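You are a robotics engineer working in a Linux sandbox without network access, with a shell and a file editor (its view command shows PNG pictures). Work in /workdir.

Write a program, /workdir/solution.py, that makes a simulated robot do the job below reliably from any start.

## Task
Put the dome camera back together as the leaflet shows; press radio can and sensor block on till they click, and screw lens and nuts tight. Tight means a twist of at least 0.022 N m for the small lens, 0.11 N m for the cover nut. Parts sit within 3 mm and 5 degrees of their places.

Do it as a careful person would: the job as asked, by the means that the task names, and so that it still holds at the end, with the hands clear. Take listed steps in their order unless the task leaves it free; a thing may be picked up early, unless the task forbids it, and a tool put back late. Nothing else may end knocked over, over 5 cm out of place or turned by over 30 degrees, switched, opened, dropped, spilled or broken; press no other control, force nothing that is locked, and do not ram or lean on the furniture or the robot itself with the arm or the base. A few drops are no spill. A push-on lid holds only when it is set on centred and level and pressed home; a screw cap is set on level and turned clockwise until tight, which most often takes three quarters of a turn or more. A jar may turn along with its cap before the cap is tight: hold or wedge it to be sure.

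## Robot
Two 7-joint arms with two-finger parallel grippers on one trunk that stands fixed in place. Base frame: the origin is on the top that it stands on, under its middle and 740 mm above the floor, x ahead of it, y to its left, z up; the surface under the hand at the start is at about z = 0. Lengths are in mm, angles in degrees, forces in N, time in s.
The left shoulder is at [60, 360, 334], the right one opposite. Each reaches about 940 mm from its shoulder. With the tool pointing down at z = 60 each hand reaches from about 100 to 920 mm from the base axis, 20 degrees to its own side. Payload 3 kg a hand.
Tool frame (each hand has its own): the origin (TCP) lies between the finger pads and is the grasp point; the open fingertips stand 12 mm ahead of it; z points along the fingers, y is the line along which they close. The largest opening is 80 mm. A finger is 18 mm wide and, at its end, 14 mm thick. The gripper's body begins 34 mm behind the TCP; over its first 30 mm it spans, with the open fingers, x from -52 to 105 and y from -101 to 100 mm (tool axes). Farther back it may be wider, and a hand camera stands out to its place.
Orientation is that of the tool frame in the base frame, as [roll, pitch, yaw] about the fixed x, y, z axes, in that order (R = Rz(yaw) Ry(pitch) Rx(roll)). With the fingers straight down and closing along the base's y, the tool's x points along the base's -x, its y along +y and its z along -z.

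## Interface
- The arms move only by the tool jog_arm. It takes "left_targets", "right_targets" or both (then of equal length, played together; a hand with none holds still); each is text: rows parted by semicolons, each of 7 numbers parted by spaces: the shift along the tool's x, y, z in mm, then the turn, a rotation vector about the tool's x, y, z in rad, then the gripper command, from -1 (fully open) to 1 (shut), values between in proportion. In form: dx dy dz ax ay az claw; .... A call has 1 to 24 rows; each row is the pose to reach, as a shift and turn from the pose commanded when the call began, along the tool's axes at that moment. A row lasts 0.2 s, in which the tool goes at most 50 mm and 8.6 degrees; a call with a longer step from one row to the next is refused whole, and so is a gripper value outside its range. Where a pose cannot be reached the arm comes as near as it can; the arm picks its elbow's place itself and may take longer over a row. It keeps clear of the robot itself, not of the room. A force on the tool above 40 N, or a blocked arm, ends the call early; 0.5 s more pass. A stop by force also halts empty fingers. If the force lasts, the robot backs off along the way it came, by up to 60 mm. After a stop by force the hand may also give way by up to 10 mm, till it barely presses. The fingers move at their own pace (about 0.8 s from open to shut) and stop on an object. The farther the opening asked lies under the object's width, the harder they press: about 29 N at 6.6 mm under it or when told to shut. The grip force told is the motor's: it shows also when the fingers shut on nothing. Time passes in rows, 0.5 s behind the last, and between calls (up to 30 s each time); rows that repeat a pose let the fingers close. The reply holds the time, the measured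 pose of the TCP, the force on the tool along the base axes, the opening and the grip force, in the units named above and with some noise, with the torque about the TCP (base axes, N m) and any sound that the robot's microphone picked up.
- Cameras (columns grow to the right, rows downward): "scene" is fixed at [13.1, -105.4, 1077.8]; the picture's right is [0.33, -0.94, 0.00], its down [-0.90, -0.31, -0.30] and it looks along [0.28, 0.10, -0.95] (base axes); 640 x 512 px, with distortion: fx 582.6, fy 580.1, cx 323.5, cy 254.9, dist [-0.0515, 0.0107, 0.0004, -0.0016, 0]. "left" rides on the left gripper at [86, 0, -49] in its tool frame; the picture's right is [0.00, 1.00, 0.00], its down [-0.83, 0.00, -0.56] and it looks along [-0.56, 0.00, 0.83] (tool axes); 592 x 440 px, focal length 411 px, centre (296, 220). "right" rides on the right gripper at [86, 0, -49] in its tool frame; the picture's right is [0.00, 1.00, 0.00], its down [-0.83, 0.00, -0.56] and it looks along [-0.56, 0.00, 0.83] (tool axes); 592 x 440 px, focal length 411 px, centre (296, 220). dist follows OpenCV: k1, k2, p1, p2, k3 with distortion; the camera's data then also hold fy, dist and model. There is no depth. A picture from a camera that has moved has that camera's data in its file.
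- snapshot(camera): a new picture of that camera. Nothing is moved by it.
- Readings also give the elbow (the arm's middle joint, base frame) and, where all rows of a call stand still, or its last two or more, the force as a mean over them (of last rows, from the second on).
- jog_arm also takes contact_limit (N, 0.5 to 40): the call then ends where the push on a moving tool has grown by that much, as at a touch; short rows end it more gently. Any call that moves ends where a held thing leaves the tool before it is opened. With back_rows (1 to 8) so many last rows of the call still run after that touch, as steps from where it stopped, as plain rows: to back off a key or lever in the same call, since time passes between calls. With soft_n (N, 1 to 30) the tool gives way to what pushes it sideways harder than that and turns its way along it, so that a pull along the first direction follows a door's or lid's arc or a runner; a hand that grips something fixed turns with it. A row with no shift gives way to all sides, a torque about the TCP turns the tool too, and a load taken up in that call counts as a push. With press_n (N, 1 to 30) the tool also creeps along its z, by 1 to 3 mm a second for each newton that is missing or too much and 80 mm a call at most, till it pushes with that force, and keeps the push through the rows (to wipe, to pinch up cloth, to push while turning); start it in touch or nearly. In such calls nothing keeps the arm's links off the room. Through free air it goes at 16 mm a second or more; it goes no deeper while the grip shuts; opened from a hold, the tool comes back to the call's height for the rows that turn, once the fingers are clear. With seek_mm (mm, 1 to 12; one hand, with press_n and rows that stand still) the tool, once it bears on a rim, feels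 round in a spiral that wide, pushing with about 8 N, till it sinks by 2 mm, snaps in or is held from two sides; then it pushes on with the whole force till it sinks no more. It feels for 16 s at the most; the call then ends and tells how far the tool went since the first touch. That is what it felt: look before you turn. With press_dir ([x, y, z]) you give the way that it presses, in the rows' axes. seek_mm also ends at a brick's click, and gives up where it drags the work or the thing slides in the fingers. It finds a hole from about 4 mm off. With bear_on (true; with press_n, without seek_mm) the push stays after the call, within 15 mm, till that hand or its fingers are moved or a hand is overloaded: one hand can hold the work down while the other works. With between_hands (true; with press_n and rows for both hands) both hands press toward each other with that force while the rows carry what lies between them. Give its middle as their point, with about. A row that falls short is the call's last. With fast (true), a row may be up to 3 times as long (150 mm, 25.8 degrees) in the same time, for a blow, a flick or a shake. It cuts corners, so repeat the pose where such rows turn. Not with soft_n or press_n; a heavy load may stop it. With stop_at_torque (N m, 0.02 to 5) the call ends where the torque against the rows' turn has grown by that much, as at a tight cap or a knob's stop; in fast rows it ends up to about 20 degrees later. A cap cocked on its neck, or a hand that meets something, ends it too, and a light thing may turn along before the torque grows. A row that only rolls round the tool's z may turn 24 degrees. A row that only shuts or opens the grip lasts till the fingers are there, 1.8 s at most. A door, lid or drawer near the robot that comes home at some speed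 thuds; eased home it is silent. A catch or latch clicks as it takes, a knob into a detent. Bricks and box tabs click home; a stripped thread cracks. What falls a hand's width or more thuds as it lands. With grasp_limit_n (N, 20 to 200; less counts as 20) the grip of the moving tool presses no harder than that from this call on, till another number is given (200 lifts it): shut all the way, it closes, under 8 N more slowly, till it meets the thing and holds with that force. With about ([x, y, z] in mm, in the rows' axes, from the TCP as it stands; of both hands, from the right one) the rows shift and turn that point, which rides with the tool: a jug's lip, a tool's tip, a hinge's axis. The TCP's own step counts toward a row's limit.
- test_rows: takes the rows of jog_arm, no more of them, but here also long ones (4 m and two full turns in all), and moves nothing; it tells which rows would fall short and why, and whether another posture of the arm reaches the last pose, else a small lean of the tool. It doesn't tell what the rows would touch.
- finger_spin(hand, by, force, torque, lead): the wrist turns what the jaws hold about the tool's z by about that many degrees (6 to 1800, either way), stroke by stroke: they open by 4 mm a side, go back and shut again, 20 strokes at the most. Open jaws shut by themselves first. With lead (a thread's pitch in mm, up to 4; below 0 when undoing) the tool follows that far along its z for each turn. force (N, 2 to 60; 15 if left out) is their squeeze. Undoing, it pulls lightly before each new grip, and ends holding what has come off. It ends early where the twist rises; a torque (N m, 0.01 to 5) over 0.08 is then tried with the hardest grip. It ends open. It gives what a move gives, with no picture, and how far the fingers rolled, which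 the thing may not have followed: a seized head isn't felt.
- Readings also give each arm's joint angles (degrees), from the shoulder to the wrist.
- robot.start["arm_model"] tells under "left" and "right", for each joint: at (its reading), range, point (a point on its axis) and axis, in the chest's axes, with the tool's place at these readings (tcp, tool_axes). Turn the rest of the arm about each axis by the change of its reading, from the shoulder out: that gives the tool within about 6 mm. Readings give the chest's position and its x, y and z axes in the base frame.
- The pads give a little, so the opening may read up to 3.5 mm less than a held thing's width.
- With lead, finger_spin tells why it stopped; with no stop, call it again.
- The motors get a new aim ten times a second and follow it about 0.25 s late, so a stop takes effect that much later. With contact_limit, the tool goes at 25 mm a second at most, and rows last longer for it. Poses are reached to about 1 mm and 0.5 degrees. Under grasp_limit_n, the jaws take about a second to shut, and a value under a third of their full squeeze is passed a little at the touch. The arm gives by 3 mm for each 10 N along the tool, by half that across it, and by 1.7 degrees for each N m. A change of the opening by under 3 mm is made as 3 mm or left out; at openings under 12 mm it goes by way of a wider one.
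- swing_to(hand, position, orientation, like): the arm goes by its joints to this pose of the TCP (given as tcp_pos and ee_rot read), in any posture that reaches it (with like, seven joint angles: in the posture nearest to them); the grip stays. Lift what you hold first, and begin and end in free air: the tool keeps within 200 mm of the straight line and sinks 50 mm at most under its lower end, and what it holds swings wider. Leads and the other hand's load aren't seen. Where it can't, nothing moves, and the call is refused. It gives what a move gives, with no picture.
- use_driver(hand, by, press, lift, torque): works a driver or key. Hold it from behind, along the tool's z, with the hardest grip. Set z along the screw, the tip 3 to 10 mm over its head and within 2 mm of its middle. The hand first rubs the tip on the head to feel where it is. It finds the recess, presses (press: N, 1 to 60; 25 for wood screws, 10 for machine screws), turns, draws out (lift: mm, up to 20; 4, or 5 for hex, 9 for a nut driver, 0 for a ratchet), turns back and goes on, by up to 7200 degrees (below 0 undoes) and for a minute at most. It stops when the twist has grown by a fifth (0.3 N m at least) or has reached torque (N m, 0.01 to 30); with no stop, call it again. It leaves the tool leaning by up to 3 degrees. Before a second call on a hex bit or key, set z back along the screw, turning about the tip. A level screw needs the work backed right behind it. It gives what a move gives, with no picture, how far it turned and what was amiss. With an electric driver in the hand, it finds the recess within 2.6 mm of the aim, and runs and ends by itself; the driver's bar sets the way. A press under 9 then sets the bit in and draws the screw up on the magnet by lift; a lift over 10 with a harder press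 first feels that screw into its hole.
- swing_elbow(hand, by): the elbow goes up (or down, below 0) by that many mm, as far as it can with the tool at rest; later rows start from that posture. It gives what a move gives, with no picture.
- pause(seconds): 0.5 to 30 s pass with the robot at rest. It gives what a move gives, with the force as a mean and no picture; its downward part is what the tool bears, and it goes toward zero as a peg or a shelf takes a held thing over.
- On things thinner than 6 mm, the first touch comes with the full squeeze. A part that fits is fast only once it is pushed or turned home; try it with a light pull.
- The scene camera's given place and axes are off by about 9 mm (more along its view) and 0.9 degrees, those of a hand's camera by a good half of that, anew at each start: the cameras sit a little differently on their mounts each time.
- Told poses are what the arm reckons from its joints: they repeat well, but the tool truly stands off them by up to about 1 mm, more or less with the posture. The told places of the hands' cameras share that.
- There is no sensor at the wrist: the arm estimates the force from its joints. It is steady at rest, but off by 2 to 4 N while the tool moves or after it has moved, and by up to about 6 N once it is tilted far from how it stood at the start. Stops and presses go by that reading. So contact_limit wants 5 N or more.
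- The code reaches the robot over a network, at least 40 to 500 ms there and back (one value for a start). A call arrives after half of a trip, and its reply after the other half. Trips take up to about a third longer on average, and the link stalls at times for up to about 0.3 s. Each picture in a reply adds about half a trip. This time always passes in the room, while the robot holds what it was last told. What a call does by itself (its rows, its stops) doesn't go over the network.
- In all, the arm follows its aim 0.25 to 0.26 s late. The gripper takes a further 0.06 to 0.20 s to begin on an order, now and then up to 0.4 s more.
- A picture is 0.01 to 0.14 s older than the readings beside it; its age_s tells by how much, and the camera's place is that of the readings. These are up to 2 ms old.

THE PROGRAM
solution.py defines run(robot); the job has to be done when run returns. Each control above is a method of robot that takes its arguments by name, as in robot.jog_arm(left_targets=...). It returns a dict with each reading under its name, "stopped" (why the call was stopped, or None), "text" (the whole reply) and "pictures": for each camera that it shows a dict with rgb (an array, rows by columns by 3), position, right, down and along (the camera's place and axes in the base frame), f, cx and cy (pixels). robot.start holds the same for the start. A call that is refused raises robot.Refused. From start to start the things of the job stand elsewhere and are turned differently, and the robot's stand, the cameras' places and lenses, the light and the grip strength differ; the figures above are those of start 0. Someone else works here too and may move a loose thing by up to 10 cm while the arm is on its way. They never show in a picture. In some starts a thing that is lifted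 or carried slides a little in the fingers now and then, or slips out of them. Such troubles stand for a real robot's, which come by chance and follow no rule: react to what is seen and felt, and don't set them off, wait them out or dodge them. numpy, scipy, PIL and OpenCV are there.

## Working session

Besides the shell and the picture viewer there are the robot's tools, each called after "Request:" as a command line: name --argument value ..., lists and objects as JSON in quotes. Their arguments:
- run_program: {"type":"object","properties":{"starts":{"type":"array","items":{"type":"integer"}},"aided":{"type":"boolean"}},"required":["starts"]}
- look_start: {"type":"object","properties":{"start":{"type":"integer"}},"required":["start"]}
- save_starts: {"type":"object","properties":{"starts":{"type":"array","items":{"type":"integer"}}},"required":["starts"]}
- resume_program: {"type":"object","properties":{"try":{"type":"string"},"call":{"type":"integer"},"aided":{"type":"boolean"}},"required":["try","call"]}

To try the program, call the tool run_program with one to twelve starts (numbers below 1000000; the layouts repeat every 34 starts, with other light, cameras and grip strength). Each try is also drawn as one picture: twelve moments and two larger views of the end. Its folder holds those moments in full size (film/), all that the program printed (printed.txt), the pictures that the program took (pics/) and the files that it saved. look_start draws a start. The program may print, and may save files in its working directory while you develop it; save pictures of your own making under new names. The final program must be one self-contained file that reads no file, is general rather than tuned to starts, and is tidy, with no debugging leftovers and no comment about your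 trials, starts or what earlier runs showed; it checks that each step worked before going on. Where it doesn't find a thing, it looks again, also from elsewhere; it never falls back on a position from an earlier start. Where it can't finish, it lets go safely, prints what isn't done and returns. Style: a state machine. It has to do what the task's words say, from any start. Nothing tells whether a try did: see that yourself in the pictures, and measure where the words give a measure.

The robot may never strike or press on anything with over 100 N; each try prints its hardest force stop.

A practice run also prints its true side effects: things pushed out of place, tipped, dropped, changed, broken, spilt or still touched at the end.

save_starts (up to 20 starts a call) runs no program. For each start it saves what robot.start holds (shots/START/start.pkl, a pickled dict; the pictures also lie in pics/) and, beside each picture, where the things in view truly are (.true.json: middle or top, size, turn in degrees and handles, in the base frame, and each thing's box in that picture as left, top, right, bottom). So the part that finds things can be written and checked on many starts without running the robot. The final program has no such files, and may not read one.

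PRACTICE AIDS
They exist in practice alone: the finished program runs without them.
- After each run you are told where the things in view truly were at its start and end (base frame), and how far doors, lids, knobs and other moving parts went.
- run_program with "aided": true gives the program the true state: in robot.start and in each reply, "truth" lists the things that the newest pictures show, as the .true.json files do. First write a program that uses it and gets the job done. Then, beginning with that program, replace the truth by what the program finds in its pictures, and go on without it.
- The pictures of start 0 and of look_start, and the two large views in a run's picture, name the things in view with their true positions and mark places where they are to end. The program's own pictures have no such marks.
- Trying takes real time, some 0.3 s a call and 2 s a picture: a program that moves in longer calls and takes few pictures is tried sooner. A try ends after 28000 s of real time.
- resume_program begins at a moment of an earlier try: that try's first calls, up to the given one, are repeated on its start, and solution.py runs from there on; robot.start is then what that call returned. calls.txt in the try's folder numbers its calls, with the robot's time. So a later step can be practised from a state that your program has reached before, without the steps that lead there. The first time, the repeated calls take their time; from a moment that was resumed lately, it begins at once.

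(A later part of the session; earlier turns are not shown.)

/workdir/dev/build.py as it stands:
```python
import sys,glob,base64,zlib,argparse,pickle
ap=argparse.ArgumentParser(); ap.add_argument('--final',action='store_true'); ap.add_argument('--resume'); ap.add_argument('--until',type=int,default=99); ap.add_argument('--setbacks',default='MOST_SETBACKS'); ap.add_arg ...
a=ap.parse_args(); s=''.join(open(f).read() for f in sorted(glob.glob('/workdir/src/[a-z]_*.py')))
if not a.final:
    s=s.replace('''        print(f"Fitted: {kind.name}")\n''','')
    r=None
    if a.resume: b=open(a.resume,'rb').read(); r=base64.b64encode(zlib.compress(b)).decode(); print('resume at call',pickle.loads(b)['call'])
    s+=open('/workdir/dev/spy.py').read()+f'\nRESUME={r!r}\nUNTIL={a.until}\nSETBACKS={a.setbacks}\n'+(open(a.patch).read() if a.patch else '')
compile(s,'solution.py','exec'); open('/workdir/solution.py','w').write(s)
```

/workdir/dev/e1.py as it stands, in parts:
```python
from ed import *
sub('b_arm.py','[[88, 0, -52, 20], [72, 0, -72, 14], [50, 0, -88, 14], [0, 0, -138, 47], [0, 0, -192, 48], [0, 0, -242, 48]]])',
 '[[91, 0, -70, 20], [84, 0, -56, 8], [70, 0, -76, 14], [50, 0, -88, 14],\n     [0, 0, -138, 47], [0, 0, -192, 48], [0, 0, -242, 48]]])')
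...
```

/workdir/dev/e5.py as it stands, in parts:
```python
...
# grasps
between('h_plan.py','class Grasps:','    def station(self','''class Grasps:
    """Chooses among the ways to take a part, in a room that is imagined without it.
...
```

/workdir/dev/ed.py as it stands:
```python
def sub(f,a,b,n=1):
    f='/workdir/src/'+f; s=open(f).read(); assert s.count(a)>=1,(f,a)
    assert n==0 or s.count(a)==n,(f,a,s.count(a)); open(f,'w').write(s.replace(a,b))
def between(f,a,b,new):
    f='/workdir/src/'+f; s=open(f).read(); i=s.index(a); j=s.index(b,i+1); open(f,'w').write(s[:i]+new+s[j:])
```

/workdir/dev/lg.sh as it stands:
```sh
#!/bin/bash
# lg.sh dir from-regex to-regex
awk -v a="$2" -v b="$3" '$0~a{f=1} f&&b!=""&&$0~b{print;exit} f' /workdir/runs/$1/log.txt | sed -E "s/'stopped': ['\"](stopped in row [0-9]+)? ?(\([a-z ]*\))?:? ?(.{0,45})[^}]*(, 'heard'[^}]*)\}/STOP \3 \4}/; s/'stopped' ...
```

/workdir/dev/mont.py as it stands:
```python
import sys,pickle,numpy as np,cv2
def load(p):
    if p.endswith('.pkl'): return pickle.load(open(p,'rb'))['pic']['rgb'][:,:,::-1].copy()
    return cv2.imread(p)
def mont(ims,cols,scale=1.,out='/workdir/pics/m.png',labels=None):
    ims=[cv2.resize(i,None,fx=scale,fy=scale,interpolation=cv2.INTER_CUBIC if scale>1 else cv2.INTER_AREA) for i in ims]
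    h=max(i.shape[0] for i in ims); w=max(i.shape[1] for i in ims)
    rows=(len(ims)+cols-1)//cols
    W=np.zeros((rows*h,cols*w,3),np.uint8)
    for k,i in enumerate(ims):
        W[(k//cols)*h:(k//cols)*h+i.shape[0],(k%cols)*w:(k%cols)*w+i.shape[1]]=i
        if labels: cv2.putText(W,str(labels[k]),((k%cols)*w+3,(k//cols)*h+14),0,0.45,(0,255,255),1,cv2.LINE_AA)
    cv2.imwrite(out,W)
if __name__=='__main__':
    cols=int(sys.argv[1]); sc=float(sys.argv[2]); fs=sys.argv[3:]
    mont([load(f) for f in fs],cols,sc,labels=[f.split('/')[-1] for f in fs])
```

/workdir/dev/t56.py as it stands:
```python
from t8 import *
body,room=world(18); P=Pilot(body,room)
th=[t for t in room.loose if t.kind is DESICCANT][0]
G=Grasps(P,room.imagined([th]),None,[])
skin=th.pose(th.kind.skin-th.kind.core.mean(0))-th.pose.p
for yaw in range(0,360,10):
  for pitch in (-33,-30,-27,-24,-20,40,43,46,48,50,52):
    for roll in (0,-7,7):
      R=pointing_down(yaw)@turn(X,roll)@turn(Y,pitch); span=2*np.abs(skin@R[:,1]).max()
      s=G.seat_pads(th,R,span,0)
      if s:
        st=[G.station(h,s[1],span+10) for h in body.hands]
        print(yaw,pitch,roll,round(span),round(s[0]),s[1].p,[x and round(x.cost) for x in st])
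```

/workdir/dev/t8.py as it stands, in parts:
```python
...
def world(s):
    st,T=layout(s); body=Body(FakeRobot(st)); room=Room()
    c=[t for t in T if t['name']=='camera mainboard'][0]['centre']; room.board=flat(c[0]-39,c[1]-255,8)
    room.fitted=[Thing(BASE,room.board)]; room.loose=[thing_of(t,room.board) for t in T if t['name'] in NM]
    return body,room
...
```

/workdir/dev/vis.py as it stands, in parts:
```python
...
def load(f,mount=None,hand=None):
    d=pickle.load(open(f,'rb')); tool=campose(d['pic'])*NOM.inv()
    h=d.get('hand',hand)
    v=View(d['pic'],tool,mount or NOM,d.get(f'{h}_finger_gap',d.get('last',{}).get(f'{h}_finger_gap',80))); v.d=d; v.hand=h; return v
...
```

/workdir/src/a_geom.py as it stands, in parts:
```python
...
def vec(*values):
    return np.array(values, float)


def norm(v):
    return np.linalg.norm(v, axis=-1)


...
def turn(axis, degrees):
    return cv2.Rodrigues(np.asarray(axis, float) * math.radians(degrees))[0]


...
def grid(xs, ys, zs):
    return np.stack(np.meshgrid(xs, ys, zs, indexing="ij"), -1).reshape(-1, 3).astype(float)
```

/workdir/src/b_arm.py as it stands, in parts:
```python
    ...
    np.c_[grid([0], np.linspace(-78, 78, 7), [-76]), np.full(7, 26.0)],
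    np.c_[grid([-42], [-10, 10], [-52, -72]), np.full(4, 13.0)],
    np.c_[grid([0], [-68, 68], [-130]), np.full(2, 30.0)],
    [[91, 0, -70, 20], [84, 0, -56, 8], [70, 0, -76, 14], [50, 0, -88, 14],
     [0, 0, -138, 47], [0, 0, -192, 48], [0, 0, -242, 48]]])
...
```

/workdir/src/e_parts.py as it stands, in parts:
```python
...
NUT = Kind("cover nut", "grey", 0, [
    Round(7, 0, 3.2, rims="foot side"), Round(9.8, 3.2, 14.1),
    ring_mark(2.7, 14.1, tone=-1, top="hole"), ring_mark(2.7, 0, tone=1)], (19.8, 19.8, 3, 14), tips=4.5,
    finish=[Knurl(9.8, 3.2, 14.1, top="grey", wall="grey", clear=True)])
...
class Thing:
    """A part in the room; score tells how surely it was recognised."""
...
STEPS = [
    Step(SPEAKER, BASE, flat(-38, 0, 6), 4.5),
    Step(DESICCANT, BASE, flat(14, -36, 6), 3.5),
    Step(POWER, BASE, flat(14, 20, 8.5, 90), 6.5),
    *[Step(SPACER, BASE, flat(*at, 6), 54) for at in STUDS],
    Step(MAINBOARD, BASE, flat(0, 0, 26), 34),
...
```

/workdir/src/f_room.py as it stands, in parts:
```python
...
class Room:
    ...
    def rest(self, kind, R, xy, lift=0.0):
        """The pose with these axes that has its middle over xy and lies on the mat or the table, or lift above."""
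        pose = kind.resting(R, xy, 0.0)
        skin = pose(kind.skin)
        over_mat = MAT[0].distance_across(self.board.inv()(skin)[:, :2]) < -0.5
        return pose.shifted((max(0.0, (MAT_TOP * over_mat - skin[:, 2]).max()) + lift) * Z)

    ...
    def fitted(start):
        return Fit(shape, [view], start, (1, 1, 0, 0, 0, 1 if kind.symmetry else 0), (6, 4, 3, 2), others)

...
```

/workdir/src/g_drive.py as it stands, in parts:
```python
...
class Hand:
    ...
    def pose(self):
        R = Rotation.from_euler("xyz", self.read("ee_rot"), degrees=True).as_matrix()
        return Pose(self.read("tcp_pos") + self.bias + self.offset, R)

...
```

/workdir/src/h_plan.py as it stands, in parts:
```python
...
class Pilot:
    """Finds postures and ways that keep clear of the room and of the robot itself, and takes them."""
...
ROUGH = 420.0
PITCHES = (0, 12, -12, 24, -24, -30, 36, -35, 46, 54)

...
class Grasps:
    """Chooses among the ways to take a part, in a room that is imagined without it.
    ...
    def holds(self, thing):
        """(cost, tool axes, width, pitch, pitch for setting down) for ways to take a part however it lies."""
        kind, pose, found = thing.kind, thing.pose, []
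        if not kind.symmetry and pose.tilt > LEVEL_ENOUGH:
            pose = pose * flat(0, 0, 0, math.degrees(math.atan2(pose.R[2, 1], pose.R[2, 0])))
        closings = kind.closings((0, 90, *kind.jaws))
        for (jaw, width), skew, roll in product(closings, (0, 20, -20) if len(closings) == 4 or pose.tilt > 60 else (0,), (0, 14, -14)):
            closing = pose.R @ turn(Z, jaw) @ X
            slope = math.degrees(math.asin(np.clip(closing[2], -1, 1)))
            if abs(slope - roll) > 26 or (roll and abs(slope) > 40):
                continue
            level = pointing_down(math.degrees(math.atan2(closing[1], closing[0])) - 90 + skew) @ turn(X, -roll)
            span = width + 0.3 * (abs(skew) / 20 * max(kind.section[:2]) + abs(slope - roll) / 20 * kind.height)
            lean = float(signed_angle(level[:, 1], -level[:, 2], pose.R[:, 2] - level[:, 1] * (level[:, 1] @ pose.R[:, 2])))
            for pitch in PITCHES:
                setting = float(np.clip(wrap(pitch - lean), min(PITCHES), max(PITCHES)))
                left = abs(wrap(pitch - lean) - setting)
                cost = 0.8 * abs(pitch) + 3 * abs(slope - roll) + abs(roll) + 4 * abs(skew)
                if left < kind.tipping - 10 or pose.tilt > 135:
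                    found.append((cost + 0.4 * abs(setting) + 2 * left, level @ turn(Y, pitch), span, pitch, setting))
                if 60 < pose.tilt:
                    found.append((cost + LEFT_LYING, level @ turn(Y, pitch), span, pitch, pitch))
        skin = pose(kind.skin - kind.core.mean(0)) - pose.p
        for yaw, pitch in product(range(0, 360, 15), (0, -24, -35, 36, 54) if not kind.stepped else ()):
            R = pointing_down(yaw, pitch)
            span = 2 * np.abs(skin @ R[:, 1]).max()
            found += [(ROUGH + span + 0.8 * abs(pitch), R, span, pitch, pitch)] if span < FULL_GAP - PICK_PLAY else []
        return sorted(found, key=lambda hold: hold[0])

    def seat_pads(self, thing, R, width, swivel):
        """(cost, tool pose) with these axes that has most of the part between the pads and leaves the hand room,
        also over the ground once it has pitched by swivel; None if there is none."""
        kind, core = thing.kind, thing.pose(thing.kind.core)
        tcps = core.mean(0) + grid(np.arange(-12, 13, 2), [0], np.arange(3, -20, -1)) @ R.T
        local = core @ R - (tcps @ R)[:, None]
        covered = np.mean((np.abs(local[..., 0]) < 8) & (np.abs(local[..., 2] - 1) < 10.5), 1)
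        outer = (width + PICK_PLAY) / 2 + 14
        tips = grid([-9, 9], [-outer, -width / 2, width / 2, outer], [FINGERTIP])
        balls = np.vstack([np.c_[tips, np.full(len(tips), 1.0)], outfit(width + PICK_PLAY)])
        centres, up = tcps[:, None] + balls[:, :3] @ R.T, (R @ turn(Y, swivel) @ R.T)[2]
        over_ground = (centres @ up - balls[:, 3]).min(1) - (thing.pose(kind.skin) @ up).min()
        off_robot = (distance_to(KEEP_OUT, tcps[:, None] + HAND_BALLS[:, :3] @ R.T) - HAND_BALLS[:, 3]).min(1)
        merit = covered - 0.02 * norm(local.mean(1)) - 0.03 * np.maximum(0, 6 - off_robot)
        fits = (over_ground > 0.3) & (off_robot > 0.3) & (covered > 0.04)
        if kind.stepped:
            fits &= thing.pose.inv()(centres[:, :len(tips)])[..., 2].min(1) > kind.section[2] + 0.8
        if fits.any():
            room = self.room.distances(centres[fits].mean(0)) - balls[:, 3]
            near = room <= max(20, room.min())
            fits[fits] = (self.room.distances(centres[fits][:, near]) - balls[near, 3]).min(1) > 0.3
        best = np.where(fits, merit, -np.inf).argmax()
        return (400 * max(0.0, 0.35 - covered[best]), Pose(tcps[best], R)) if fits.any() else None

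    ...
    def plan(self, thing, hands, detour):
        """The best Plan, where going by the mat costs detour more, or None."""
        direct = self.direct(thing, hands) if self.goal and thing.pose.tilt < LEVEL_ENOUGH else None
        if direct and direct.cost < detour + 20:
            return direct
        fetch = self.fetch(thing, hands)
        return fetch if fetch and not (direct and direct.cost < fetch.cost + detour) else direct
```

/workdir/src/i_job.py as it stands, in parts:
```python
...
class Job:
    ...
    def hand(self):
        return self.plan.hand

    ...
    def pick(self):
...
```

Request:
run_program --starts '[18]' --aided true

```text
start 18: the program ran to its end; ended at 97 s after 62 calls; force stops 0; side effects: none; picture: runs/031_start18/film.png
truly, at the start (base frame, mm): power board middle [159.0, 231.0, 7.0], turned 0.0 degrees; desiccant block middle [166.0, 324.0, 6.0], turned 173.0 degrees; small loudspeaker middle [444.0, 111.0, 14.0], turned 108.0 degrees; brass spacer middle [158.0, -116.0, 10.0], turned 149.0 degrees; brass spacer middle [235.0, 103.0, 18.0], turned 145.0 degrees; brass spacer middle [250.0, 261.0, 18.0], turned -6.0 degrees; camera mainboard middle [339.0, 250.0, 20.0], turned -90.0 degrees; infrared ring middle [245.0, -140.0, 18.0], turned -90.0 degrees; lens hood middle [317.0, -186.0, 13.0], turned 117.0 degrees; black liner middle [385.0, -150.0, 20.0], turned -90.0 degrees; clear bubble middle [469.0, -180.0, 27.0], turned -41.0 degrees; dome cover middle [389.0, -373.0, 30.0], turned -105.0 degrees; radio can middle [401.0, 79.0, 14.0], turned 156.0 degrees; sensor block middle [431.0, -34.0, 19.0], turned -150.0 degrees; small lens middle [444.0, 284.0, 17.0], turned -18.0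 degrees; cover nut middle [222.0, -253.0, 15.0], turned -87.0 degrees
truly, at the end (base frame, mm): power board middle [159.0, 231.0, 7.0], turned 0.0 degrees; desiccant block middle [166.0, 324.0, 6.0], turned 173.0 degrees; small loudspeaker middle [444.0, 111.0, 14.0], turned 108.0 degrees; brass spacer middle [158.0, -116.0, 10.0], turned 149.0 degrees; brass spacer middle [235.0, 103.0, 18.0], turned 145.0 degrees; brass spacer middle [250.0, 261.0, 18.0], turned -6.0 degrees; camera mainboard middle [339.0, 250.0, 20.0], turned -90.0 degrees; infrared ring middle [245.0, -140.0, 18.0], turned -90.0 degrees; lens hood middle [317.0, -186.0, 13.0], turned 117.0 degrees; black liner middle [385.0, -150.0, 20.0], turned -90.0 degrees; clear bubble middle [469.0, -180.0, 27.0], turned -41.0 degrees; dome cover middle [389.0, -373.0, 30.0], turned -105.0 degrees; radio can middle [401.0, 79.0, 14.0], turned 156.0 degrees; sensor block middle [431.0, -34.0, 19.0], turned -150.0 degrees; small lens middle [444.0, 284.0, 17.0], turned -18.0 degrees; cover nut middle [222.0, -253.0, 15.0], turned -87.0 degrees
0 model 12.1 real 12.2 [-0.4 -0.2  1.7] [-0.01  0.08  0.09] stopped in row 12 (left hand): the force
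54 model 16.4 real 15.5 [1.2 2.3 1.4] [-0.33  0.31  0.17] stopped in row 14 (left hand): the force
62 model 25.7 real 24.5 [-0.1  2.9  0.8] [-0.31  0.23  0.12] stopped in row 14 (left hand): the force
70 model 34.7 real 33.1 [-0.4  3.   0.1] [-0.23  0.31  0.03] stopped in row 14 (left hand): the force
-30 model 13.9 real 15.2 [-1.   1.6 -0.5] [-0.29 -0.04  0.05] stopped in row 11 (left hand): the force
-35 model 14.9 real 14.9 [ 0.8  1.5 -0.9] [-0.27  0.04  0.15] stopped in row 13 (left hand): the force
-42 model 28.9 real 26.8 [0.6 1.8 2.4] [-0.36  0.32  0.01] stopped in row 15 (left hand): the force
-50 model 44.7 real 40.6 [1.2 2.1 2.9] [-0.15  0.49  0.18] stopped in row 16 (left hand): the force
```

```bash
cd /workdir/dev; cat > /tmp/e.py <<'E'
from ed import *
sub('b_arm.py','np.full(4, 13.0)','np.full(4, 12.2)')
sub('b_arm.py','[91, 0, -70, 20]','[91, 0, -70, 18.5]')
sub('h_plan.py','-35, 46, 54)','-35, 46, 50, 54)')
sub('h_plan.py','(0, -24, -35, 36, 54)','(0, -24, -32, 36, 51)')
sub('h_plan.py','grid(np.arange(-12, 13, 2), [0], np.arange(3, -20, -1))','grid(np.arange(-12, 13, 1.5), [0], np.arange(3, -21, -1))')
E
PYTHONPATH=. python3 /tmp/e.py; python3 t56.py | head -40; python3 t8.py 18
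```

```text
0 50 -7 33 114 [176.9  322.17  20.91] [403, 383]
0 52 -7 33 122 [173.07 321.94  22.82] [391, 377]
10 50 -7 35 101 [174.59 323.67  20.77] [421, 386]
10 52 -7 35 123 [173.32 323.19  22.82] [343, 318]
180 -33 0 32 115 [180.84 324.    17.83] [None, 360]
350 52 -7 32 123 [175.06 320.3   22.87] [375, 374]
18 13  l34 (desic r t0 c375) (power r t0 c35) l43 r38 r56 r30 l25 r34 l23 l20 l46 r23 r22 l36 l22 - -
```

```bash
cd /workdir/dev; cat > t58.py <<'E'
from t8 import *
for s,xy in ((19,(170,-342)),(13,(66,-238)),(18,(75,-195))):
  body,room=world(s); P=Pilot(body,room); room.loose=[]
  for step in STEPS[:-3]:
    host=[t for t in room.fitted if t.kind is step.host][0]; room.fitted.append(Thing(step.kind,host.pose*step.place))
  goal=room.fitted[-1].pose*STEPS[-1].place
  for R in [np.eye(3)]+([turn(Z,y)@turn(X,95) for y in range(0,360,45)] if s!=18 else []):
    t0=time.time(); th=Thing(NUT,room.rest(NUT,R,vec(*xy,0)))
    p=Grasps(P,room,goal,[]).plan(th,body.hands,180)
    print(s,R[:,2].round(1),p and (p.hand.name,p.direct,round(p.cost),round(p.width),round(p.pick.cost),p.pick.pose.p.round(),p.pick.pose.R[:,2],p.pick.up,p.setting),round(time.time()-t0),flush=True)
E
python3 t58.py & python3 t8.py 9 10 11 12 14 15 16 17 20 21 22 23 24 25 26 27 28 29 30 31 32 33 > /tmp/b.txt; wait; cat /tmp/b.txt
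```

```text
19 [0. 0. 1.] ('left', False, 527, 23, 269, array([ 175., -340.,   23.]), array([-0.78,  0.05, -0.62]), array([0.06, 0.23, 0.97]), 50.0) 3
19 [ 0.  -1.  -0.1] None 2
19 [ 0.7 -0.7 -0.1] ('right', False, 886, 26, 274, array([ 172., -340.,   24.]), array([-0.76,  0.17, -0.62]), array([ 0.76, -0.17,  0.62]), 50) 4
19 [ 1.  -0.  -0.1] ('left', False, 983, 20, 387, array([ 184., -342.,   16.]), array([-0.53,  0.  , -0.85]), array([0.53, 0.  , 0.85]), -32) 4
19 [ 0.7  0.7 -0.1] ('left', False, 997, 22, 395, array([ 184., -341.,   16.]), array([-0.53,  0.  , -0.85]), array([0.53, 0.  , 0.85]), -32) 5
19 [ 0.   1.  -0.1] None 2
19 [-0.7  0.7 -0.1] None 2
19 [-1.   0.  -0.1] ('left', False, 922, 20, 394, array([ 177., -339.,   23.]), array([-0.77, -0.14, -0.62]), array([0.01, 0.24, 0.97]), 50) 4
19 [-0.7 -0.7 -0.1] None 2
13 [0. 0. 1.] ('right', False, 349, 23, 121, array([  65., -233.,   23.]), array([-0.25, -0.74, -0.62]), array([-0.21,  0.12,  0.97]), 50.0) 4
13 [ 0.  -1.  -0.1] ('right', False, 649, 20, 140, array([  69., -235.,   22.]), array([-0.12, -0.81, -0.57]), array([0.24, 0.01, 0.97]), 54) 5
13 [ 0.7 -0.7 -0.1] ('right', False, 666, 20, 206, array([  59., -231.,   17.]), array([ 0.57, -0.57, -0.59]), array([-0.28,  0.28,  0.92]), 54) 5
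13 [ 1.  -0.  -0.1] ('right', False, 863, 18, 244, array([  67., -229.,   16.]), array([-0.  , -0.78, -0.63]), array([0., 0., 1.]), 51) 4
13 [ 0.7  0.7 -0.1] ('right', False, 381, 20, 178, array([  73., -231.,   16.]), array([-0.57, -0.57, -0.59]), array([0.57, 0.57, 0.59]), -35.0) 2
13 [ 0.   1.  -0.1] ('right', False, 434, 26, 144, array([  68., -231.,   17.]), array([-0.28, -0.76, -0.59]), array([0., 0., 1.]), -35.0) 3
13 [-0.7  0.7 -0.1] ('right', False, 425, 20, 222, array([  59., -231.,   16.]), array([ 0.57, -0.57, -0.59]), array([-0.28,  0.28,  0.92]), -35.0) 2
13 [-1.   0.  -0.1] ('right', False, 859, 18, 250, array([  65., -229.,   16.]), array([-0.  , -0.78, -0.63]), array([0., 0., 1.]), 51) 3
13 [-0.7 -0.7 -0.1] ('left', False, 743, 23, 215, array([  71., -233.,   17.]), array([-0.59, -0.56, -0.59]), array([0.59, 0.56, 0.59]), 54) 5
18 [0. 0. 1.] ('left', False, 231, 20, 75, array([  75., -195.,   17.]), array([-0.35, -0.35, -0.87]), array([0., 0., 1.]), -30.0) 5
9 8  l32 l27 (power r t13 c18) r38 r105 r141 r32 l27 l77 l22 l21 r48 l20 r22 l26 l21 - -
10 14  r33 l279 (power r t15 c45) r38 r35 l284 r30 r23 l160 l129 l26 r46 r22 r20 l32 l126 - -
11 25  r30 l230 (power r t0 c49) (brass r t90 c193) r35 l244 r30 r23 r34 l22 l22 (lens  l t25 c92) r21 r19 r48 (cover l t0 c119) - -
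12 26  l50 r237 (power l t0 c66) (brass l t0 c76) r46 r138 r34 l63 l59 l23 l20 l45 l22 l19 l46 l20 - -
14 11  l35 l249 r67 l40 l50 (brass r t0 c33) l69 l28 l101 l23 l28 l48 l29 l27 r87 l83 - -
15 14  l31 r35 (power r t10 c25) r38 (brass l t0 c62) r138 r30 l23 l29 r26 l20 l46 l18 l23 r31 (cover l t0 c42) - -
16 18  l34 (desic r t0 c31) (power l t0 c86) (brass l t0 c84) - - r37 l30 - l27 l21 l47 l24 l23 r44 l33 (cover l t20 c22) (cover l t0 c61)
17 20  l34 (desic r t0 c53) (power r t15 c86) (brass r t0 c146) l94 l227 l119 l27 l31 l24 l47 r189 l20 l19 (dome  l t0 c29) (cover l t90 c103) - -
20 18  l33 r74 (power l t12 c28) l248 r210 r142 r32 l63 l139 l23 l19 l44 l23 l19 l30 l165 - -
21 16  r30 (desic l t0 c152) (power r t13 c85) r39 r34 l211 r30 r61 r34 l24 l24 l50 r21 r19 l38 (cover l t19 c26) - -
22 7  l32 (desic r t0 c26) r83 l39 r42 r179 r32 l24 l32 r30 l20 r89 l22 l20 r115 l115 - -
23 13  l71 (desic l t90 c173) (power r t17 c17) l35 (brass r t90 c51) r157 r31 l24 l75 r32 l24 l49 l25 r21 r85 l31 - -
24 28  r32 (desic l t0 c50) r195 r40 r36 - r30 r23 l52 r44 l29 l54 r20 l29 r38 (cover r t0 c105) (cover l t0 c162) -
25 13  l31 l104 l171 l145 r137 l206 l33 l25 l129 l38 l107 l49 r152 l20 (dome  r t0 c19) (cover r t0 c59) - -
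26 19  l26 (desic l t90 c104) (power r t15 c32) l37 l35 l202 l32 l19 (radio l t0 c84) l18 l86 l43 l17 l15 (dome  r t0 c29) (cover r t0 c60) - -
27 10  l32 r33 (power r t13 c31) l40 r40 (brass r t0 c40) r31 l24 l71 r31 l20 r48 l23 r22 l29 l185 - -
28 13  l32 r52 (power r t9 c31) r41 r122 l255 r34 l25 l73 l82 l22 (lens  r t33 c89) l25 r23 r101 l21 - -
29 14  r29 (desic l t0 c132) (power r t10 c13) r39 l48 l303 r30 r21 l149 l23 l24 l49 r20 r18 r47 l23 - -
30 43  l32 l177 (power l t17 c130) (brass r t0 c66) l223 (brass r t0 c31) l118 l20 l71 l20 l45 l112 l20 l20 r213 (cover l t0 c77) - -
31 17  l31 (desic r t0 c220) (power r t10 c79) (brass r t90 c134) r46 r164 r31 l27 l75 l21 l19 l44 l23 r22 r83 (cover r t0 c40) - -
32 18  l32 (desic l t19 c80) r111 l40 l85 l234 l34 l99 l28 l22 l106 l42 l18 l19 (dome  r t0 c18) (cover r t0 c75) - -
33 15  r32 r53 (power r t13 c47) r306 r35 (brass l t0 c25) r30 l34 r139 l25 l24 r47 r24 r21 l31 (cover l t20 c43) - -
```

```bash
cd /workdir; grep -n "recognised True cover nut" runs/028_start19/log.txt | tail -5 | cut -c1-150; grep -n "loose" runs/028_start19/log.txt | head -9 | tail -1 | cut -c1-900; cd dev; cat > t59.py <<'E'
from vis import *
for f in sorted(glob.glob('../runs/028_start19/v1[6-9]*.pkl')):
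    d=pickle.load(open(f,'rb'))
    for t in d['loose']:
        if norm(t[1][:2]-(170,-342))<20 and t[3]>0.7: print(f[-8:],d['state'],t[1],t[2][:,2],t[3])
E
python3 t59.py | head -8
```

```text
1233:  recognised True cover nut [440.9    2.51   8.  ] y-14.0 t0.0 0.71
1758:  recognised True cover nut [ 178.06 -342.61    9.8 ] y-89.8 t90.0 0.64
1809:  recognised True cover nut [ 177.71 -341.22    9.59] y-71.9 t90.0 0.58
2410:  recognised True cover nut [ 175.35 -339.07    8.62] y-74.7 t76.2 0.57
2489:  recognised True cover nut [ 177.78 -341.06    9.65] y-79.9 t90.0 0.57
387:  loose [('blalin', 460, -202, 0, 1.66), ('maimai', 330, 201, 0, 1.24), ('senblo', 493, 66, 0, 1.16), ('clebub', 468, -84, 0, 1.32), ('infrin', 248, -191, 0, 1.06), ('domcov', 436, -414, 0, 1.16), ('radcan', 337, 94, 90, 1.17), ('covnut', 192, -147, 0, 1.07), ('braspa', 171, -18, 90, 0.84), ('lenhoo', 311, -190, 0, 0.96), ('smalen', 440, 290, 0, 1.04), ('covnut', 33, -186, 0, 1.02), ('braspa', 300, 108, 180, np.float64(0.47)), ('covnut', 199, 272, 90, 0.66)]
```

```bash
cd /workdir/dev; python3 build.py
```

```text
(no output)
```

Request:
run_program --starts '[47,52,53,35,37,41,42,44]' --aided true

```text
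start 47: the program ran to its end; ended at 1543 s after 849 calls; force stops 0; side effects: none; picture: runs/032_start47/film.png
truly, at the start (base frame, mm): power board middle [146.0, 262.0, 7.0], turned -100.0 degrees; desiccant block middle [137.0, -203.0, 6.0], turned 165.0 degrees; small loudspeaker middle [473.0, -2.0, 14.0], turned -172.0 degrees; brass spacer middle [109.0, 141.0, 10.0], turned -51.0 degrees; brass spacer middle [178.0, -16.0, 10.0], turned 26.0 degrees; brass spacer middle [317.0, 296.0, 18.0], turned -89.0 degrees; camera mainboard middle [339.0, 200.0, 20.0], turned -90.0 degrees; infrared ring middle [245.0, -190.0, 18.0], turned -90.0 degrees; lens hood middle [310.0, -190.0, 13.0], turned -90.0 degrees; black liner middle [386.0, -183.0, 20.0], turned 0.0 degrees; clear bubble middle [347.0, 82.0, 27.0], turned -91.0 degrees; dome cover middle [469.0, -387.0, 30.0], turned 58.0 degrees; radio can middle [479.0, 68.0, 14.0], turned -72.0 degrees; sensor block middle [427.0, -20.0, 19.0], turned -93.0 degrees; small lens middle [494.0, 278.0, 17.0], turned -109.0 degrees; cover nut middle [257.0, -313.0, 15.0], turned 19.0 degrees
truly, at the end (base frame, mm): infrared ring middle [301.0, -54.0, 56.0], turned -58.0 degrees; lens hood middle [301.0, -54.0, 63.0], turned -57.0 degrees; black liner middle [300.0, -54.0, 47.0], turned 41.0 degrees; clear bubble middle [300.0, -55.0, 70.0], turned -116.0 degrees; dome cover middle [300.0, -55.0, 44.0], turned -89.0 degrees; small lens middle [301.0, -55.0, 62.0], turned -106.0 degrees; cover nut middle [361.0, -53.0, 63.0], turned -110.0 degrees; cover nut middle [266.0, -105.0, 63.0], turned 19.0 degrees; cover nut middle [264.0, -5.0, 63.0], turned 36.0 degrees
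Setback in align dome cover : the dome cover does not sit in the fingers as it should
Setback in align dome cover : the dome cover does not sit in the fingers as it should
Setback in approach cover nut : the right hand was stopped: out of reach
done 18, calls 846, pics 117, clock 1543, real 2877

start 52: the program ran to its end; ended at 3159 s after 1510 calls; force stops 1, the hardest at 119 N; side effects: none; picture: runs/032_start52/film.png
truly, at the start (base frame, mm): power board middle [159.0, 231.0, 7.0], turned 0.0 degrees; desiccant block middle [167.0, 324.0, 6.0], turned 173.0 degrees; small loudspeaker middle [444.0, 111.0, 14.0], turned 108.0 degrees; brass spacer middle [158.0, -116.0, 10.0], turned 149.0 degrees; brass spacer middle [235.0, 103.0, 18.0], turned 145.0 degrees; brass spacer middle [250.0, 261.0, 18.0], turned -6.0 degrees; camera mainboard middle [339.0, 250.0, 20.0], turned -90.0 degrees; infrared ring middle [245.0, -140.0, 18.0], turned -90.0 degrees; lens hood middle [317.0, -186.0, 13.0], turned 117.0 degrees; black liner middle [385.0, -150.0, 20.0], turned -90.0 degrees; clear bubble middle [469.0, -180.0, 27.0], turned -41.0 degrees; dome cover middle [389.0, -373.0, 30.0], turned -105.0 degrees; radio can middle [401.0, 79.0, 14.0], turned 156.0 degrees; sensor block middle [431.0, -34.0, 19.0], turned -150.0 degrees; small lens middle [444.0, 284.0, 17.0], turned -18.0 degrees; cover nut middle [222.0, -253.0, 15.0], turned -87.0 degrees
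truly, at the end (base frame, mm): small loudspeaker middle [263.0, -5.0, 20.0], turned 109.0 degrees; camera mainboard middle [309.0, -5.0, 39.0], turned -90.0 degrees; infrared ring middle [301.0, -5.0, 56.0], turned -59.0 degrees; lens hood middle [300.0, -5.0, 63.0], turned 104.0 degrees; black liner middle [385.0, -150.0, 20.0], turned -90.0 degrees; clear bubble middle [469.0, -180.0, 27.0], turned -41.0 degrees; dome cover middle [389.0, -373.0, 30.0], turned -105.0 degrees; radio can middle [261.0, -5.0, 42.0], turned 90.0 degrees; small lens middle [300.0, -5.0, 62.0], turned -15.0 degrees; cover nut middle [222.0, -253.0, 15.0], turned -87.0 degrees; cover nut middle [87.0, -222.0, 7.0], turned 16.0 degrees; cover nut middle [231.0, -392.0, 15.0], turned -173.0 degrees
Setback in align lens hood : the lens hood does not sit in the fingers as it should
Setback in inspect lens hood : the right arm was stopped: stopped (right hand): the force on the tool passed its limit at 119 N (the readings
Setback in search lens hood : the lens hood is not in sight
Setback in search lens hood : the lens hood is not in sight
Setback in search lens hood : the lens hood is not in sight
Setback in search lens hood : the lens hood is not in sight
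Setback in search lens hood : the right arm was stopped: stopped (right hand): the arm was blocked; the commanded pose is now the measured o
Setback in search lens hood : the right arm was stopped: stopped (right hand): the arm was blocked; the commanded pose is now the measured o
Setback in search lens hood : the lens hood is not in sight
Setback in search lens hood : the lens hood is not in sight
done 11, calls 1505, pics 362, clock 3159, real 3955

start 53: the program ran to its end; ended at 3747 s after 1896 calls; force stops 0; side effects: none; picture: runs/032_start53/film.png
truly, at the start (base frame, mm): power board middle [177.0, 191.0, 12.0], turned -7.0 degrees; desiccant block middle [173.0, -94.0, 6.0], turned -28.0 degrees; small loudspeaker middle [382.0, 58.0, 14.0], turned -31.0 degrees; brass spacer middle [250.0, 176.0, 18.0], turned 6.0 degrees; brass spacer middle [170.0, -19.0, 6.0], turned -86.0 degrees; brass spacer middle [250.0, 294.0, 18.0], turned 36.0 degrees; camera mainboard middle [339.0, 200.0, 20.0], turned -90.0 degrees; infrared ring middle [245.0, -190.0, 18.0], turned -90.0 degrees; lens hood middle [310.0, -190.0, 13.0], turned -90.0 degrees; black liner middle [459.0, -203.0, 20.0], turned 97.0 degrees; clear bubble middle [467.0, -85.0, 27.0], turned -73.0 degrees; dome cover middle [436.0, -415.0, 30.0], turned -166.0 degrees; radio can middle [337.0, 93.0, 14.0], turned 140.0 degrees; sensor block middle [492.0, 64.0, 19.0], turned -49.0 degrees; small lens middle [440.0, 288.0, 17.0], turned 102.0 degrees; cover nut middle [191.0, -147.0, 15.0], turned 52.0 degrees
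truly, at the end (base frame, mm): small loudspeaker middle [262.0, -55.0, 20.0], turned -31.0 degrees; camera mainboard middle [310.0, -55.0, 39.0], turned -90.0 degrees; infrared ring middle [300.0, -54.0, 56.0], turned -60.0 degrees; lens hood middle [301.0, -55.0, 69.0], turned -93.0 degrees; dome cover middle [436.0, -415.0, 30.0], turned -166.0 degrees; radio can middle [262.0, -55.0, 42.0], turned 90.0 degrees; small lens middle [301.0, -55.0, 62.0], turned 24.0 degrees; cover nut middle [191.0, -147.0, 15.0], turned 52.0 degrees; cover nut middle [32.0, -187.0, 7.0], turned -22.0 degrees; cover nut middle [170.0, -342.0, 10.0], turned -91.0 degrees
Setback in carry desiccant block : the left arm was stopped: stopped (left hand): the held thing left the tool; the commanded pose is now the mea
Setback in pick desiccant block : the fingers met something beside the desiccant block
Setback in pick lens hood : the left hand was stopped: stopped in row 1 (left hand): the held thing left the tool; the commanded pose is n
Setback in search lens hood : the lens hood is not in sight
Setback in search lens hood : the lens hood is not in sight
Setback in unblock lens hood : no grasp fits the lens hood
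Setback in search lens hood : the lens hood is not in sight
Setback in search lens hood : the lens hood is not in sight
Setback in search lens hood : the lens hood is not in sight
Setback in search lens hood : the lens hood is not in sight
Setback in search lens hood : the lens hood is not in sight
done 11, calls 1891, pics 454, clock 3747, real 4790

start 35: the program ran to its end; ended at 1670 s after 867 calls; force stops 0; side effects: none; picture: runs/032_start35/film.png
truly, at the start (base frame, mm): power board middle [281.0, -15.0, 15.0], turned -42.0 degrees; desiccant block middle [195.0, 84.0, 14.0], turned -162.0 degrees; small loudspeaker middle [444.0, -151.0, 14.0], turned -47.0 degrees; brass spacer middle [183.0, -147.0, 10.0], turned -170.0 degrees; brass spacer middle [154.0, 71.0, 10.0], turned -160.0 degrees; brass spacer middle [291.0, 213.0, 18.0], turned 43.0 degrees; camera mainboard middle [339.0, 100.0, 20.0], turned -90.0 degrees; infrared ring middle [245.0, -290.0, 18.0], turned -90.0 degrees; lens hood middle [310.0, -399.0, 13.0], turned -122.0 degrees; black liner middle [385.0, -300.0, 20.0], turned -90.0 degrees; clear bubble middle [466.0, -291.0, 27.0], turned -100.0 degrees; dome cover middle [462.0, -500.0, 30.0], turned 119.0 degrees; radio can middle [367.0, -27.0, 14.0], turned -124.0 degrees; sensor block middle [471.0, 63.0, 19.0], turned -63.0 degrees; small lens middle [337.0, 211.0, 17.0], turned -22.0 degrees; cover nut middle [149.0, -246.0, 7.0], turned -133.0 degrees
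truly, at the end (base frame, mm): camera mainboard middle [308.0, -154.0, 39.0], turned -91.0 degrees; infrared ring middle [299.0, -154.0, 56.0], turned -30.0 degrees; lens hood middle [299.0, -154.0, 63.0], turned -29.0 degrees; black liner middle [299.0, -154.0, 47.0], turned -61.0 degrees; clear bubble middle [299.0, -154.0, 70.0], turned -115.0 degrees; dome cover middle [299.0, -154.0, 44.0], turned -91.0 degrees; small lens middle [299.0, -154.0, 62.0], turned -19.0 degrees; cover nut middle [264.0, -104.0, 63.0], turned -45.0 degrees; cover nut middle [263.0, -204.0, 63.0], turned -90.0 degrees; cover nut middle [360.0, -155.0, 63.0], turned 128.0 degrees
Setback in pick radio can : the fingers did not close on the radio can
done 18, calls 866, pics 118, clock 1670, real 3099

start 37: the program ran to its end; ended at 1852 s after 843 calls; force stops 0; side effects: none; picture: runs/032_start37/film.png
truly, at the start (base frame, mm): power board middle [170.0, 234.0, 7.0], turned 85.0 degrees; desiccant block middle [251.0, 210.0, 14.0], turned -21.0 degrees; small loudspeaker middle [413.0, 141.0, 14.0], turned -58.0 degrees; brass spacer middle [216.0, 251.0, 18.0], turned -11.0 degrees; brass spacer middle [199.0, 80.0, 18.0], turned 175.0 degrees; brass spacer middle [195.0, 358.0, 18.0], turned -54.0 degrees; camera mainboard middle [339.0, 300.0, 20.0], turned -90.0 degrees; infrared ring middle [245.0, -90.0, 18.0], turned -90.0 degrees; lens hood middle [313.0, -66.0, 13.0], turned -16.0 degrees; black liner middle [377.0, -107.0, 20.0], turned -2.0 degrees; clear bubble middle [470.0, -100.0, 27.0], turned -90.0 degrees; dome cover middle [387.0, -255.0, 30.0], turned 11.0 degrees; radio can middle [504.0, 97.0, 14.0], turned 162.0 degrees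; sensor block middle [436.0, 41.0, 19.0], turned -12.0 degrees; small lens middle [490.0, 306.0, 17.0], turned 117.0 degrees; cover nut middle [86.0, -194.0, 7.0], turned -64.0 degrees
truly, at the end (base frame, mm): infrared ring middle [301.0, 44.0, 56.0], turned -59.0 degrees; lens hood middle [301.0, 45.0, 63.0], turned -17.0 degrees; black liner middle [301.0, 45.0, 47.0], turned 31.0 degrees; clear bubble middle [300.0, 44.0, 70.0], turned -45.0 degrees; dome cover middle [300.0, 44.0, 44.0], turned -90.0 degrees; small lens middle [300.0, 45.0, 62.0], turned 36.0 degrees; cover nut middle [265.0, -6.0, 63.0], turned -85.0 degrees; cover nut middle [361.0, 45.0, 63.0], turned -43.0 degrees; cover nut middle [265.0, 94.0, 63.0], turned -105.0 degrees
done 18, calls 843, pics 123, clock 1851, real 3176

start 41: the program ran to its end; ended at 1878 s after 888 calls; force stops 0; side effects: none; picture: runs/032_start41/film.png
truly, at the start (base frame, mm): power board middle [148.0, 228.0, 7.0], turned -96.0 degrees; desiccant block middle [103.0, -145.0, 6.0], turned 136.0 degrees; small loudspeaker middle [492.0, 71.0, 14.0], turned -124.0 degrees; brass spacer middle [294.0, 50.0, 18.0], turned 160.0 degrees; brass spacer middle [192.0, 283.0, 18.0], turned -144.0 degrees; brass spacer middle [221.0, 325.0, 18.0], turned -76.0 degrees; camera mainboard middle [339.0, 200.0, 20.0], turned -90.0 degrees; infrared ring middle [245.0, -190.0, 18.0], turned -90.0 degrees; lens hood middle [329.0, -227.0, 13.0], turned 18.0 degrees; black liner middle [480.0, -102.0, 20.0], turned -162.0 degrees; clear bubble middle [453.0, -270.0, 27.0], turned 14.0 degrees; dome cover middle [450.0, -413.0, 30.0], turned 77.0 degrees; radio can middle [368.0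, 51.0, 14.0], turned -89.0 degrees; sensor block middle [440.0, 145.0, 19.0], turned -90.0 degrees; small lens middle [453.0, 301.0, 17.0], turned -111.0 degrees; cover nut middle [195.0, -315.0, 15.0], turned 59.0 degrees
truly, at the end (base frame, mm): infrared ring middle [298.0, -56.0, 56.0], turned -62.0 degrees; lens hood middle [299.0, -56.0, 63.0], turned 47.0 degrees; black liner middle [299.0, -55.0, 47.0], turned -124.0 degrees; clear bubble middle [299.0, -56.0, 70.0], turned 28.0 degrees; dome cover middle [299.0, -56.0, 44.0], turned -93.0 degrees; small lens middle [298.0, -56.0, 62.0], turned 157.0 degrees; cover nut middle [359.0, -59.0, 63.0], turned 96.0 degrees; cover nut middle [266.0, -4.0, 63.0], turned -175.0 degrees; cover nut middle [260.0, -104.0, 63.0], turned -178.0 degrees
Setback in pick brass spacer : the left hand was stopped: stopped in row 3 (left hand): the held thing left the tool; the commanded pose is n
Setback in pick brass spacer : the fingers did not close on the brass spacer
done 18, calls 886, pics 123, clock 1878, real 3320

start 42: the program ran to its end; ended at 1539 s after 809 calls; force stops 0; side effects: none; picture: runs/032_start42/film.png
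truly, at the start (base frame, mm): power board middle [169.0, 96.0, 7.0], turned -101.0 degrees; desiccant block middle [173.0, 271.0, 6.0], turned -159.0 degrees; small loudspeaker middle [466.0, 48.0, 14.0], turned -135.0 degrees; brass spacer middle [191.0, 342.0, 18.0], turned -116.0 degrees; brass spacer middle [139.0, 220.0, 10.0], turned 3.0 degrees; brass spacer middle [243.0, 389.0, 18.0], turned -5.0 degrees; camera mainboard middle [339.0, 300.0, 20.0], turned -90.0 degrees; infrared ring middle [245.0, -90.0, 18.0], turned -90.0 degrees; lens hood middle [319.0, -184.0, 13.0], turned -18.0 degrees; black liner middle [464.0, 122.0, 20.0], turned -14.0 degrees; clear bubble middle [378.0, -103.0, 27.0], turned 103.0 degrees; dome cover middle [426.0, -324.0, 30.0], turned 139.0 degrees; radio can middle [464.0, -35.0, 14.0], turned 27.0 degrees; sensor block middle [464.0, 242.0, 19.0], turned -36.0 degrees; small lens middle [488.0, 315.0, 17.0], turned 79.0 degrees; cover nut middle [172.0, 17.0, 7.0], turned 20.0 degrees
truly, at the end (base frame, mm): infrared ring middle [300.0, 46.0, 56.0], turned -59.0 degrees; lens hood middle [300.0, 46.0, 63.0], turned 2.0 degrees; black liner middle [300.0, 46.0, 47.0], turned -28.0 degrees; clear bubble middle [300.0, 46.0, 70.0], turned 120.0 degrees; dome cover middle [300.0, 46.0, 44.0], turned -89.0 degrees; small lens middle [300.0, 46.0, 62.0], turned 52.0 degrees; cover nut middle [264.0, 95.0, 63.0], turned 0.0 degrees; cover nut middle [361.0, 47.0, 63.0], turned -32.0 degrees; cover nut middle [266.0, -5.0, 63.0], turned -113.0 degrees
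done 18, calls 809, pics 110, clock 1539, real 2822

start 44: the program ran to its end; ended at 1472 s after 825 calls; force stops 0; side effects: none; picture: runs/032_start44/film.png
truly, at the start (base frame, mm): power board middle [183.0, 250.0, 13.0], turned -127.0 degrees; desiccant block middle [231.0, 304.0, 14.0], turned 79.0 degrees; small loudspeaker middle [457.0, 163.0, 14.0], turned -50.0 degrees; brass spacer middle [255.0, 213.0, 18.0], turned 127.0 degrees; brass spacer middle [191.0, 81.0, 18.0], turned 58.0 degrees; brass spacer middle [231.0, 413.0, 18.0], turned 65.0 degrees; camera mainboard middle [339.0, 300.0, 20.0], turned -90.0 degrees; infrared ring middle [245.0, -90.0, 18.0], turned -90.0 degrees; lens hood middle [310.0, -90.0, 13.0], turned -90.0 degrees; black liner middle [385.0, -100.0, 20.0], turned -90.0 degrees; clear bubble middle [470.0, -100.0, 27.0], turned -90.0 degrees; dome cover middle [403.0, -295.0, 30.0], turned -56.0 degrees; radio can middle [493.0, 250.0, 14.0], turned -49.0 degrees; sensor block middle [463.0, 14.0, 19.0], turned 151.0 degrees; small lens middle [358.0, 387.0, 17.0], turned 0.0 degrees; cover nut middle [91.0, -154.0, 7.0], turned 67.0 degrees
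truly, at the end (base frame, mm): infrared ring middle [301.0, 44.0, 56.0], turned -59.0 degrees; lens hood middle [300.0, 45.0, 63.0], turned -78.0 degrees; black liner middle [300.0, 45.0, 47.0], turned -90.0 degrees; clear bubble middle [300.0, 45.0, 70.0], turned -60.0 degrees; dome cover middle [300.0, 45.0, 44.0], turned -91.0 degrees; small lens middle [300.0, 45.0, 62.0], turned -22.0 degrees; cover nut middle [265.0, -5.0, 63.0], turned 95.0 degrees; cover nut middle [361.0, 45.0, 63.0], turned -121.0 degrees; cover nut middle [265.0, 95.0, 63.0], turned -92.0 degrees
Setback in pick clear bubble : the fingers met something beside the clear bubble
Setback in carry dome cover : the left arm was stopped: stopped (left hand): the held thing left the tool; the commanded pose is now the mea
Setback in carry dome cover : the dome cover has left the fingers
done 18, calls 823, pics 115, clock 1472, real 2819
```

```bash
cd /workdir; W=250 bash dev/lg.sh 032_start52 "CHOOSE .lens hood" "SEARCH" | head -70
```

```text
CHOOSE [lens hood] real 1350
INSPECT [lens hood] real 1350
  #507 903.7 swing l  p[ 327.8 -203.7  110.5] F[0.8, -0.5, 2.2] g80.2/0.1 
  PIC v084
  identify lens hood 1 [ 316.86 -184.91    8.  ] y14.0 t0.0 1.23
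  recognised True lens hood [ 316.86 -184.91    8.  ] y14.0 t0.0 1.23
  plan ('left', True, 49, 28, 17, ([ 316.86, -184.91,   22.8 ]), ([ 0.,  0., -1.]), 19, ([300.26,  -3.92,  73.86]), ([ 0.,  0., -1.]))
APPROACH [lens hood] real 1357
  #510 909.5 swing l  p[ 317.  -184.7   94.6] F[0.0, -1.0, 2.0] g80.2/0.1 
  PIC v085
  recognised True lens hood [ 316.91 -185.      8.  ] y14.0 t0.0 1.19
  plan ('left', True, 38, 28, 12, ([ 316.91, -185.  ,   22.8 ]), ([ 0.,  0., -1.]), 15, ([300.26,  -3.92,  73.86]), ([ 0.,  0., -1.]))
PICK [lens hood] real 1362
  #513 912.8 jog_a l  p[ 317.  -184.6   94.4] F[0.0, -0.8, 2.1] g38.0/0.1 
  #514 914.2 jog_a l  p[ 316.2 -184.9   48.5] F[0.2, -0.5, 3.2] g38.0/0.0 
  #515 915.7 jog_a l {cl: 6.0} p[ 317.1 -184.9   29.3] F[-0.2, 0.2, 3.8] g38.0/0.1 
  #516 917.1 jog_a l {cl: 6.0} p[ 317.  -185.    22.6] F[-0.3, -0.5, 3.9] g38.0/0.1 
  #518 919.4 jog_a l  p[ 317.  -185.1   22.7] F[-0.1, -0.6, 4.1] g31.9/0.1 
  #519 920.6 jog_a l {'grasp_limit_n': 200} p[ 317.  -185.1   22.8] F[-0.3, -0.4, 4.2] g25.1/1.8 
  #520 921.6 jog_a l  p[ 317.  -185.1   22.8] F[-0.1, -0.5, 4.0] g31.9/0.0 
  #521 923.0 jog_a l {'grasp_limit_n': 200} p[ 317.  -185.1   22.9] F[-0.6, -0.5, 4.6] g26.2/0.3 
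  #522 924.1 jog_a l  p[ 317.  -185.1   22.8] F[-0.2, -0.6, 3.8] g32.3/0.1 
  #523 925.3 jog_a l {'grasp_limit_n': 200} p[ 316.9 -185.1   23.4] F[-0.2, -0.1, 5.0] g24.3/1.9 
  #524 926.3 jog_a l  p[ 317.1 -185.2   21.8] F[-0.7, -0.7, 3.7] g31.5/0.1 
  #525 927.3 jog_a l {'grasp_limit_n': 200} p[ 317.2 -185.2   21.9] F[-0.8, -0.8, 3.9] g25.8/1.9 
  #526 928.5 jog_a l  p[ 317.  -185.    32.7] F[-0.5, -1.3, 1.3] g25.8/1.7 
  #527 929.7 jog_a l  p[ 316.9 -185.2   99. ] F[0.5, -1.4, 2.8] g25.8/1.6 
CARRY [lens hood] real 1388
  #528 931.5 swing l  p[300.   -3.1  99.1] F[-0.8, -0.9, 2.6] g25.8/1.3 
ALIGN [lens hood] real 1390
  #529 932.4 jog_a l  p[300.  -4.  96.] F[-0.5, -0.5, 3.4] g25.8/1.1 
  PIC v086
   held False d [0. 0. 0.] sup 0.37 n117
  SETBACK the lens hood does not sit in the fingers as it should
RECOVER [lens hood] real 1393
  PIC v087
   held False d [0. 0. 0.] sup 0.35 n116
  #534 936.1 jog_a l  p[300.2  -3.9  96. ] F[-0.3, -0.7, 3.1] g33.1/0.1 
  #535 937.3 jog_a l  p[300.6  -4.1 107.9] F[-1.0, 0.0, 1.1] g33.1/0.0 
  #536 938.7 jog_a l  p[300.6  -4.1 107.7] F[-1.1, -0.1, 1.0] g80.2/0.1 
INSPECT [lens hood] real 1401
  #537 940.7 swing l  p[312.1 -23.3 110.8] F[-0.4, -1.1, 2.5] g80.2/0.1 
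  PIC v088
  identify lens hood 1 [270.97   8.87  21.9 ] y-0.0 t90.0 0.51
  #540 945.9 swing l  p[255.2   5.7 122.2] F[0.4, -1.3, 2.9] g80.2/0.0 
  PIC v089
  identify lens hood 2 [262.92  -6.15  28.47] y-149.4 t125.1 0.65
  recognised False lens hood [262.92  -6.15  28.47] y-149.4 t125.1 0.65
SEARCH [lens hood] real 1411
```

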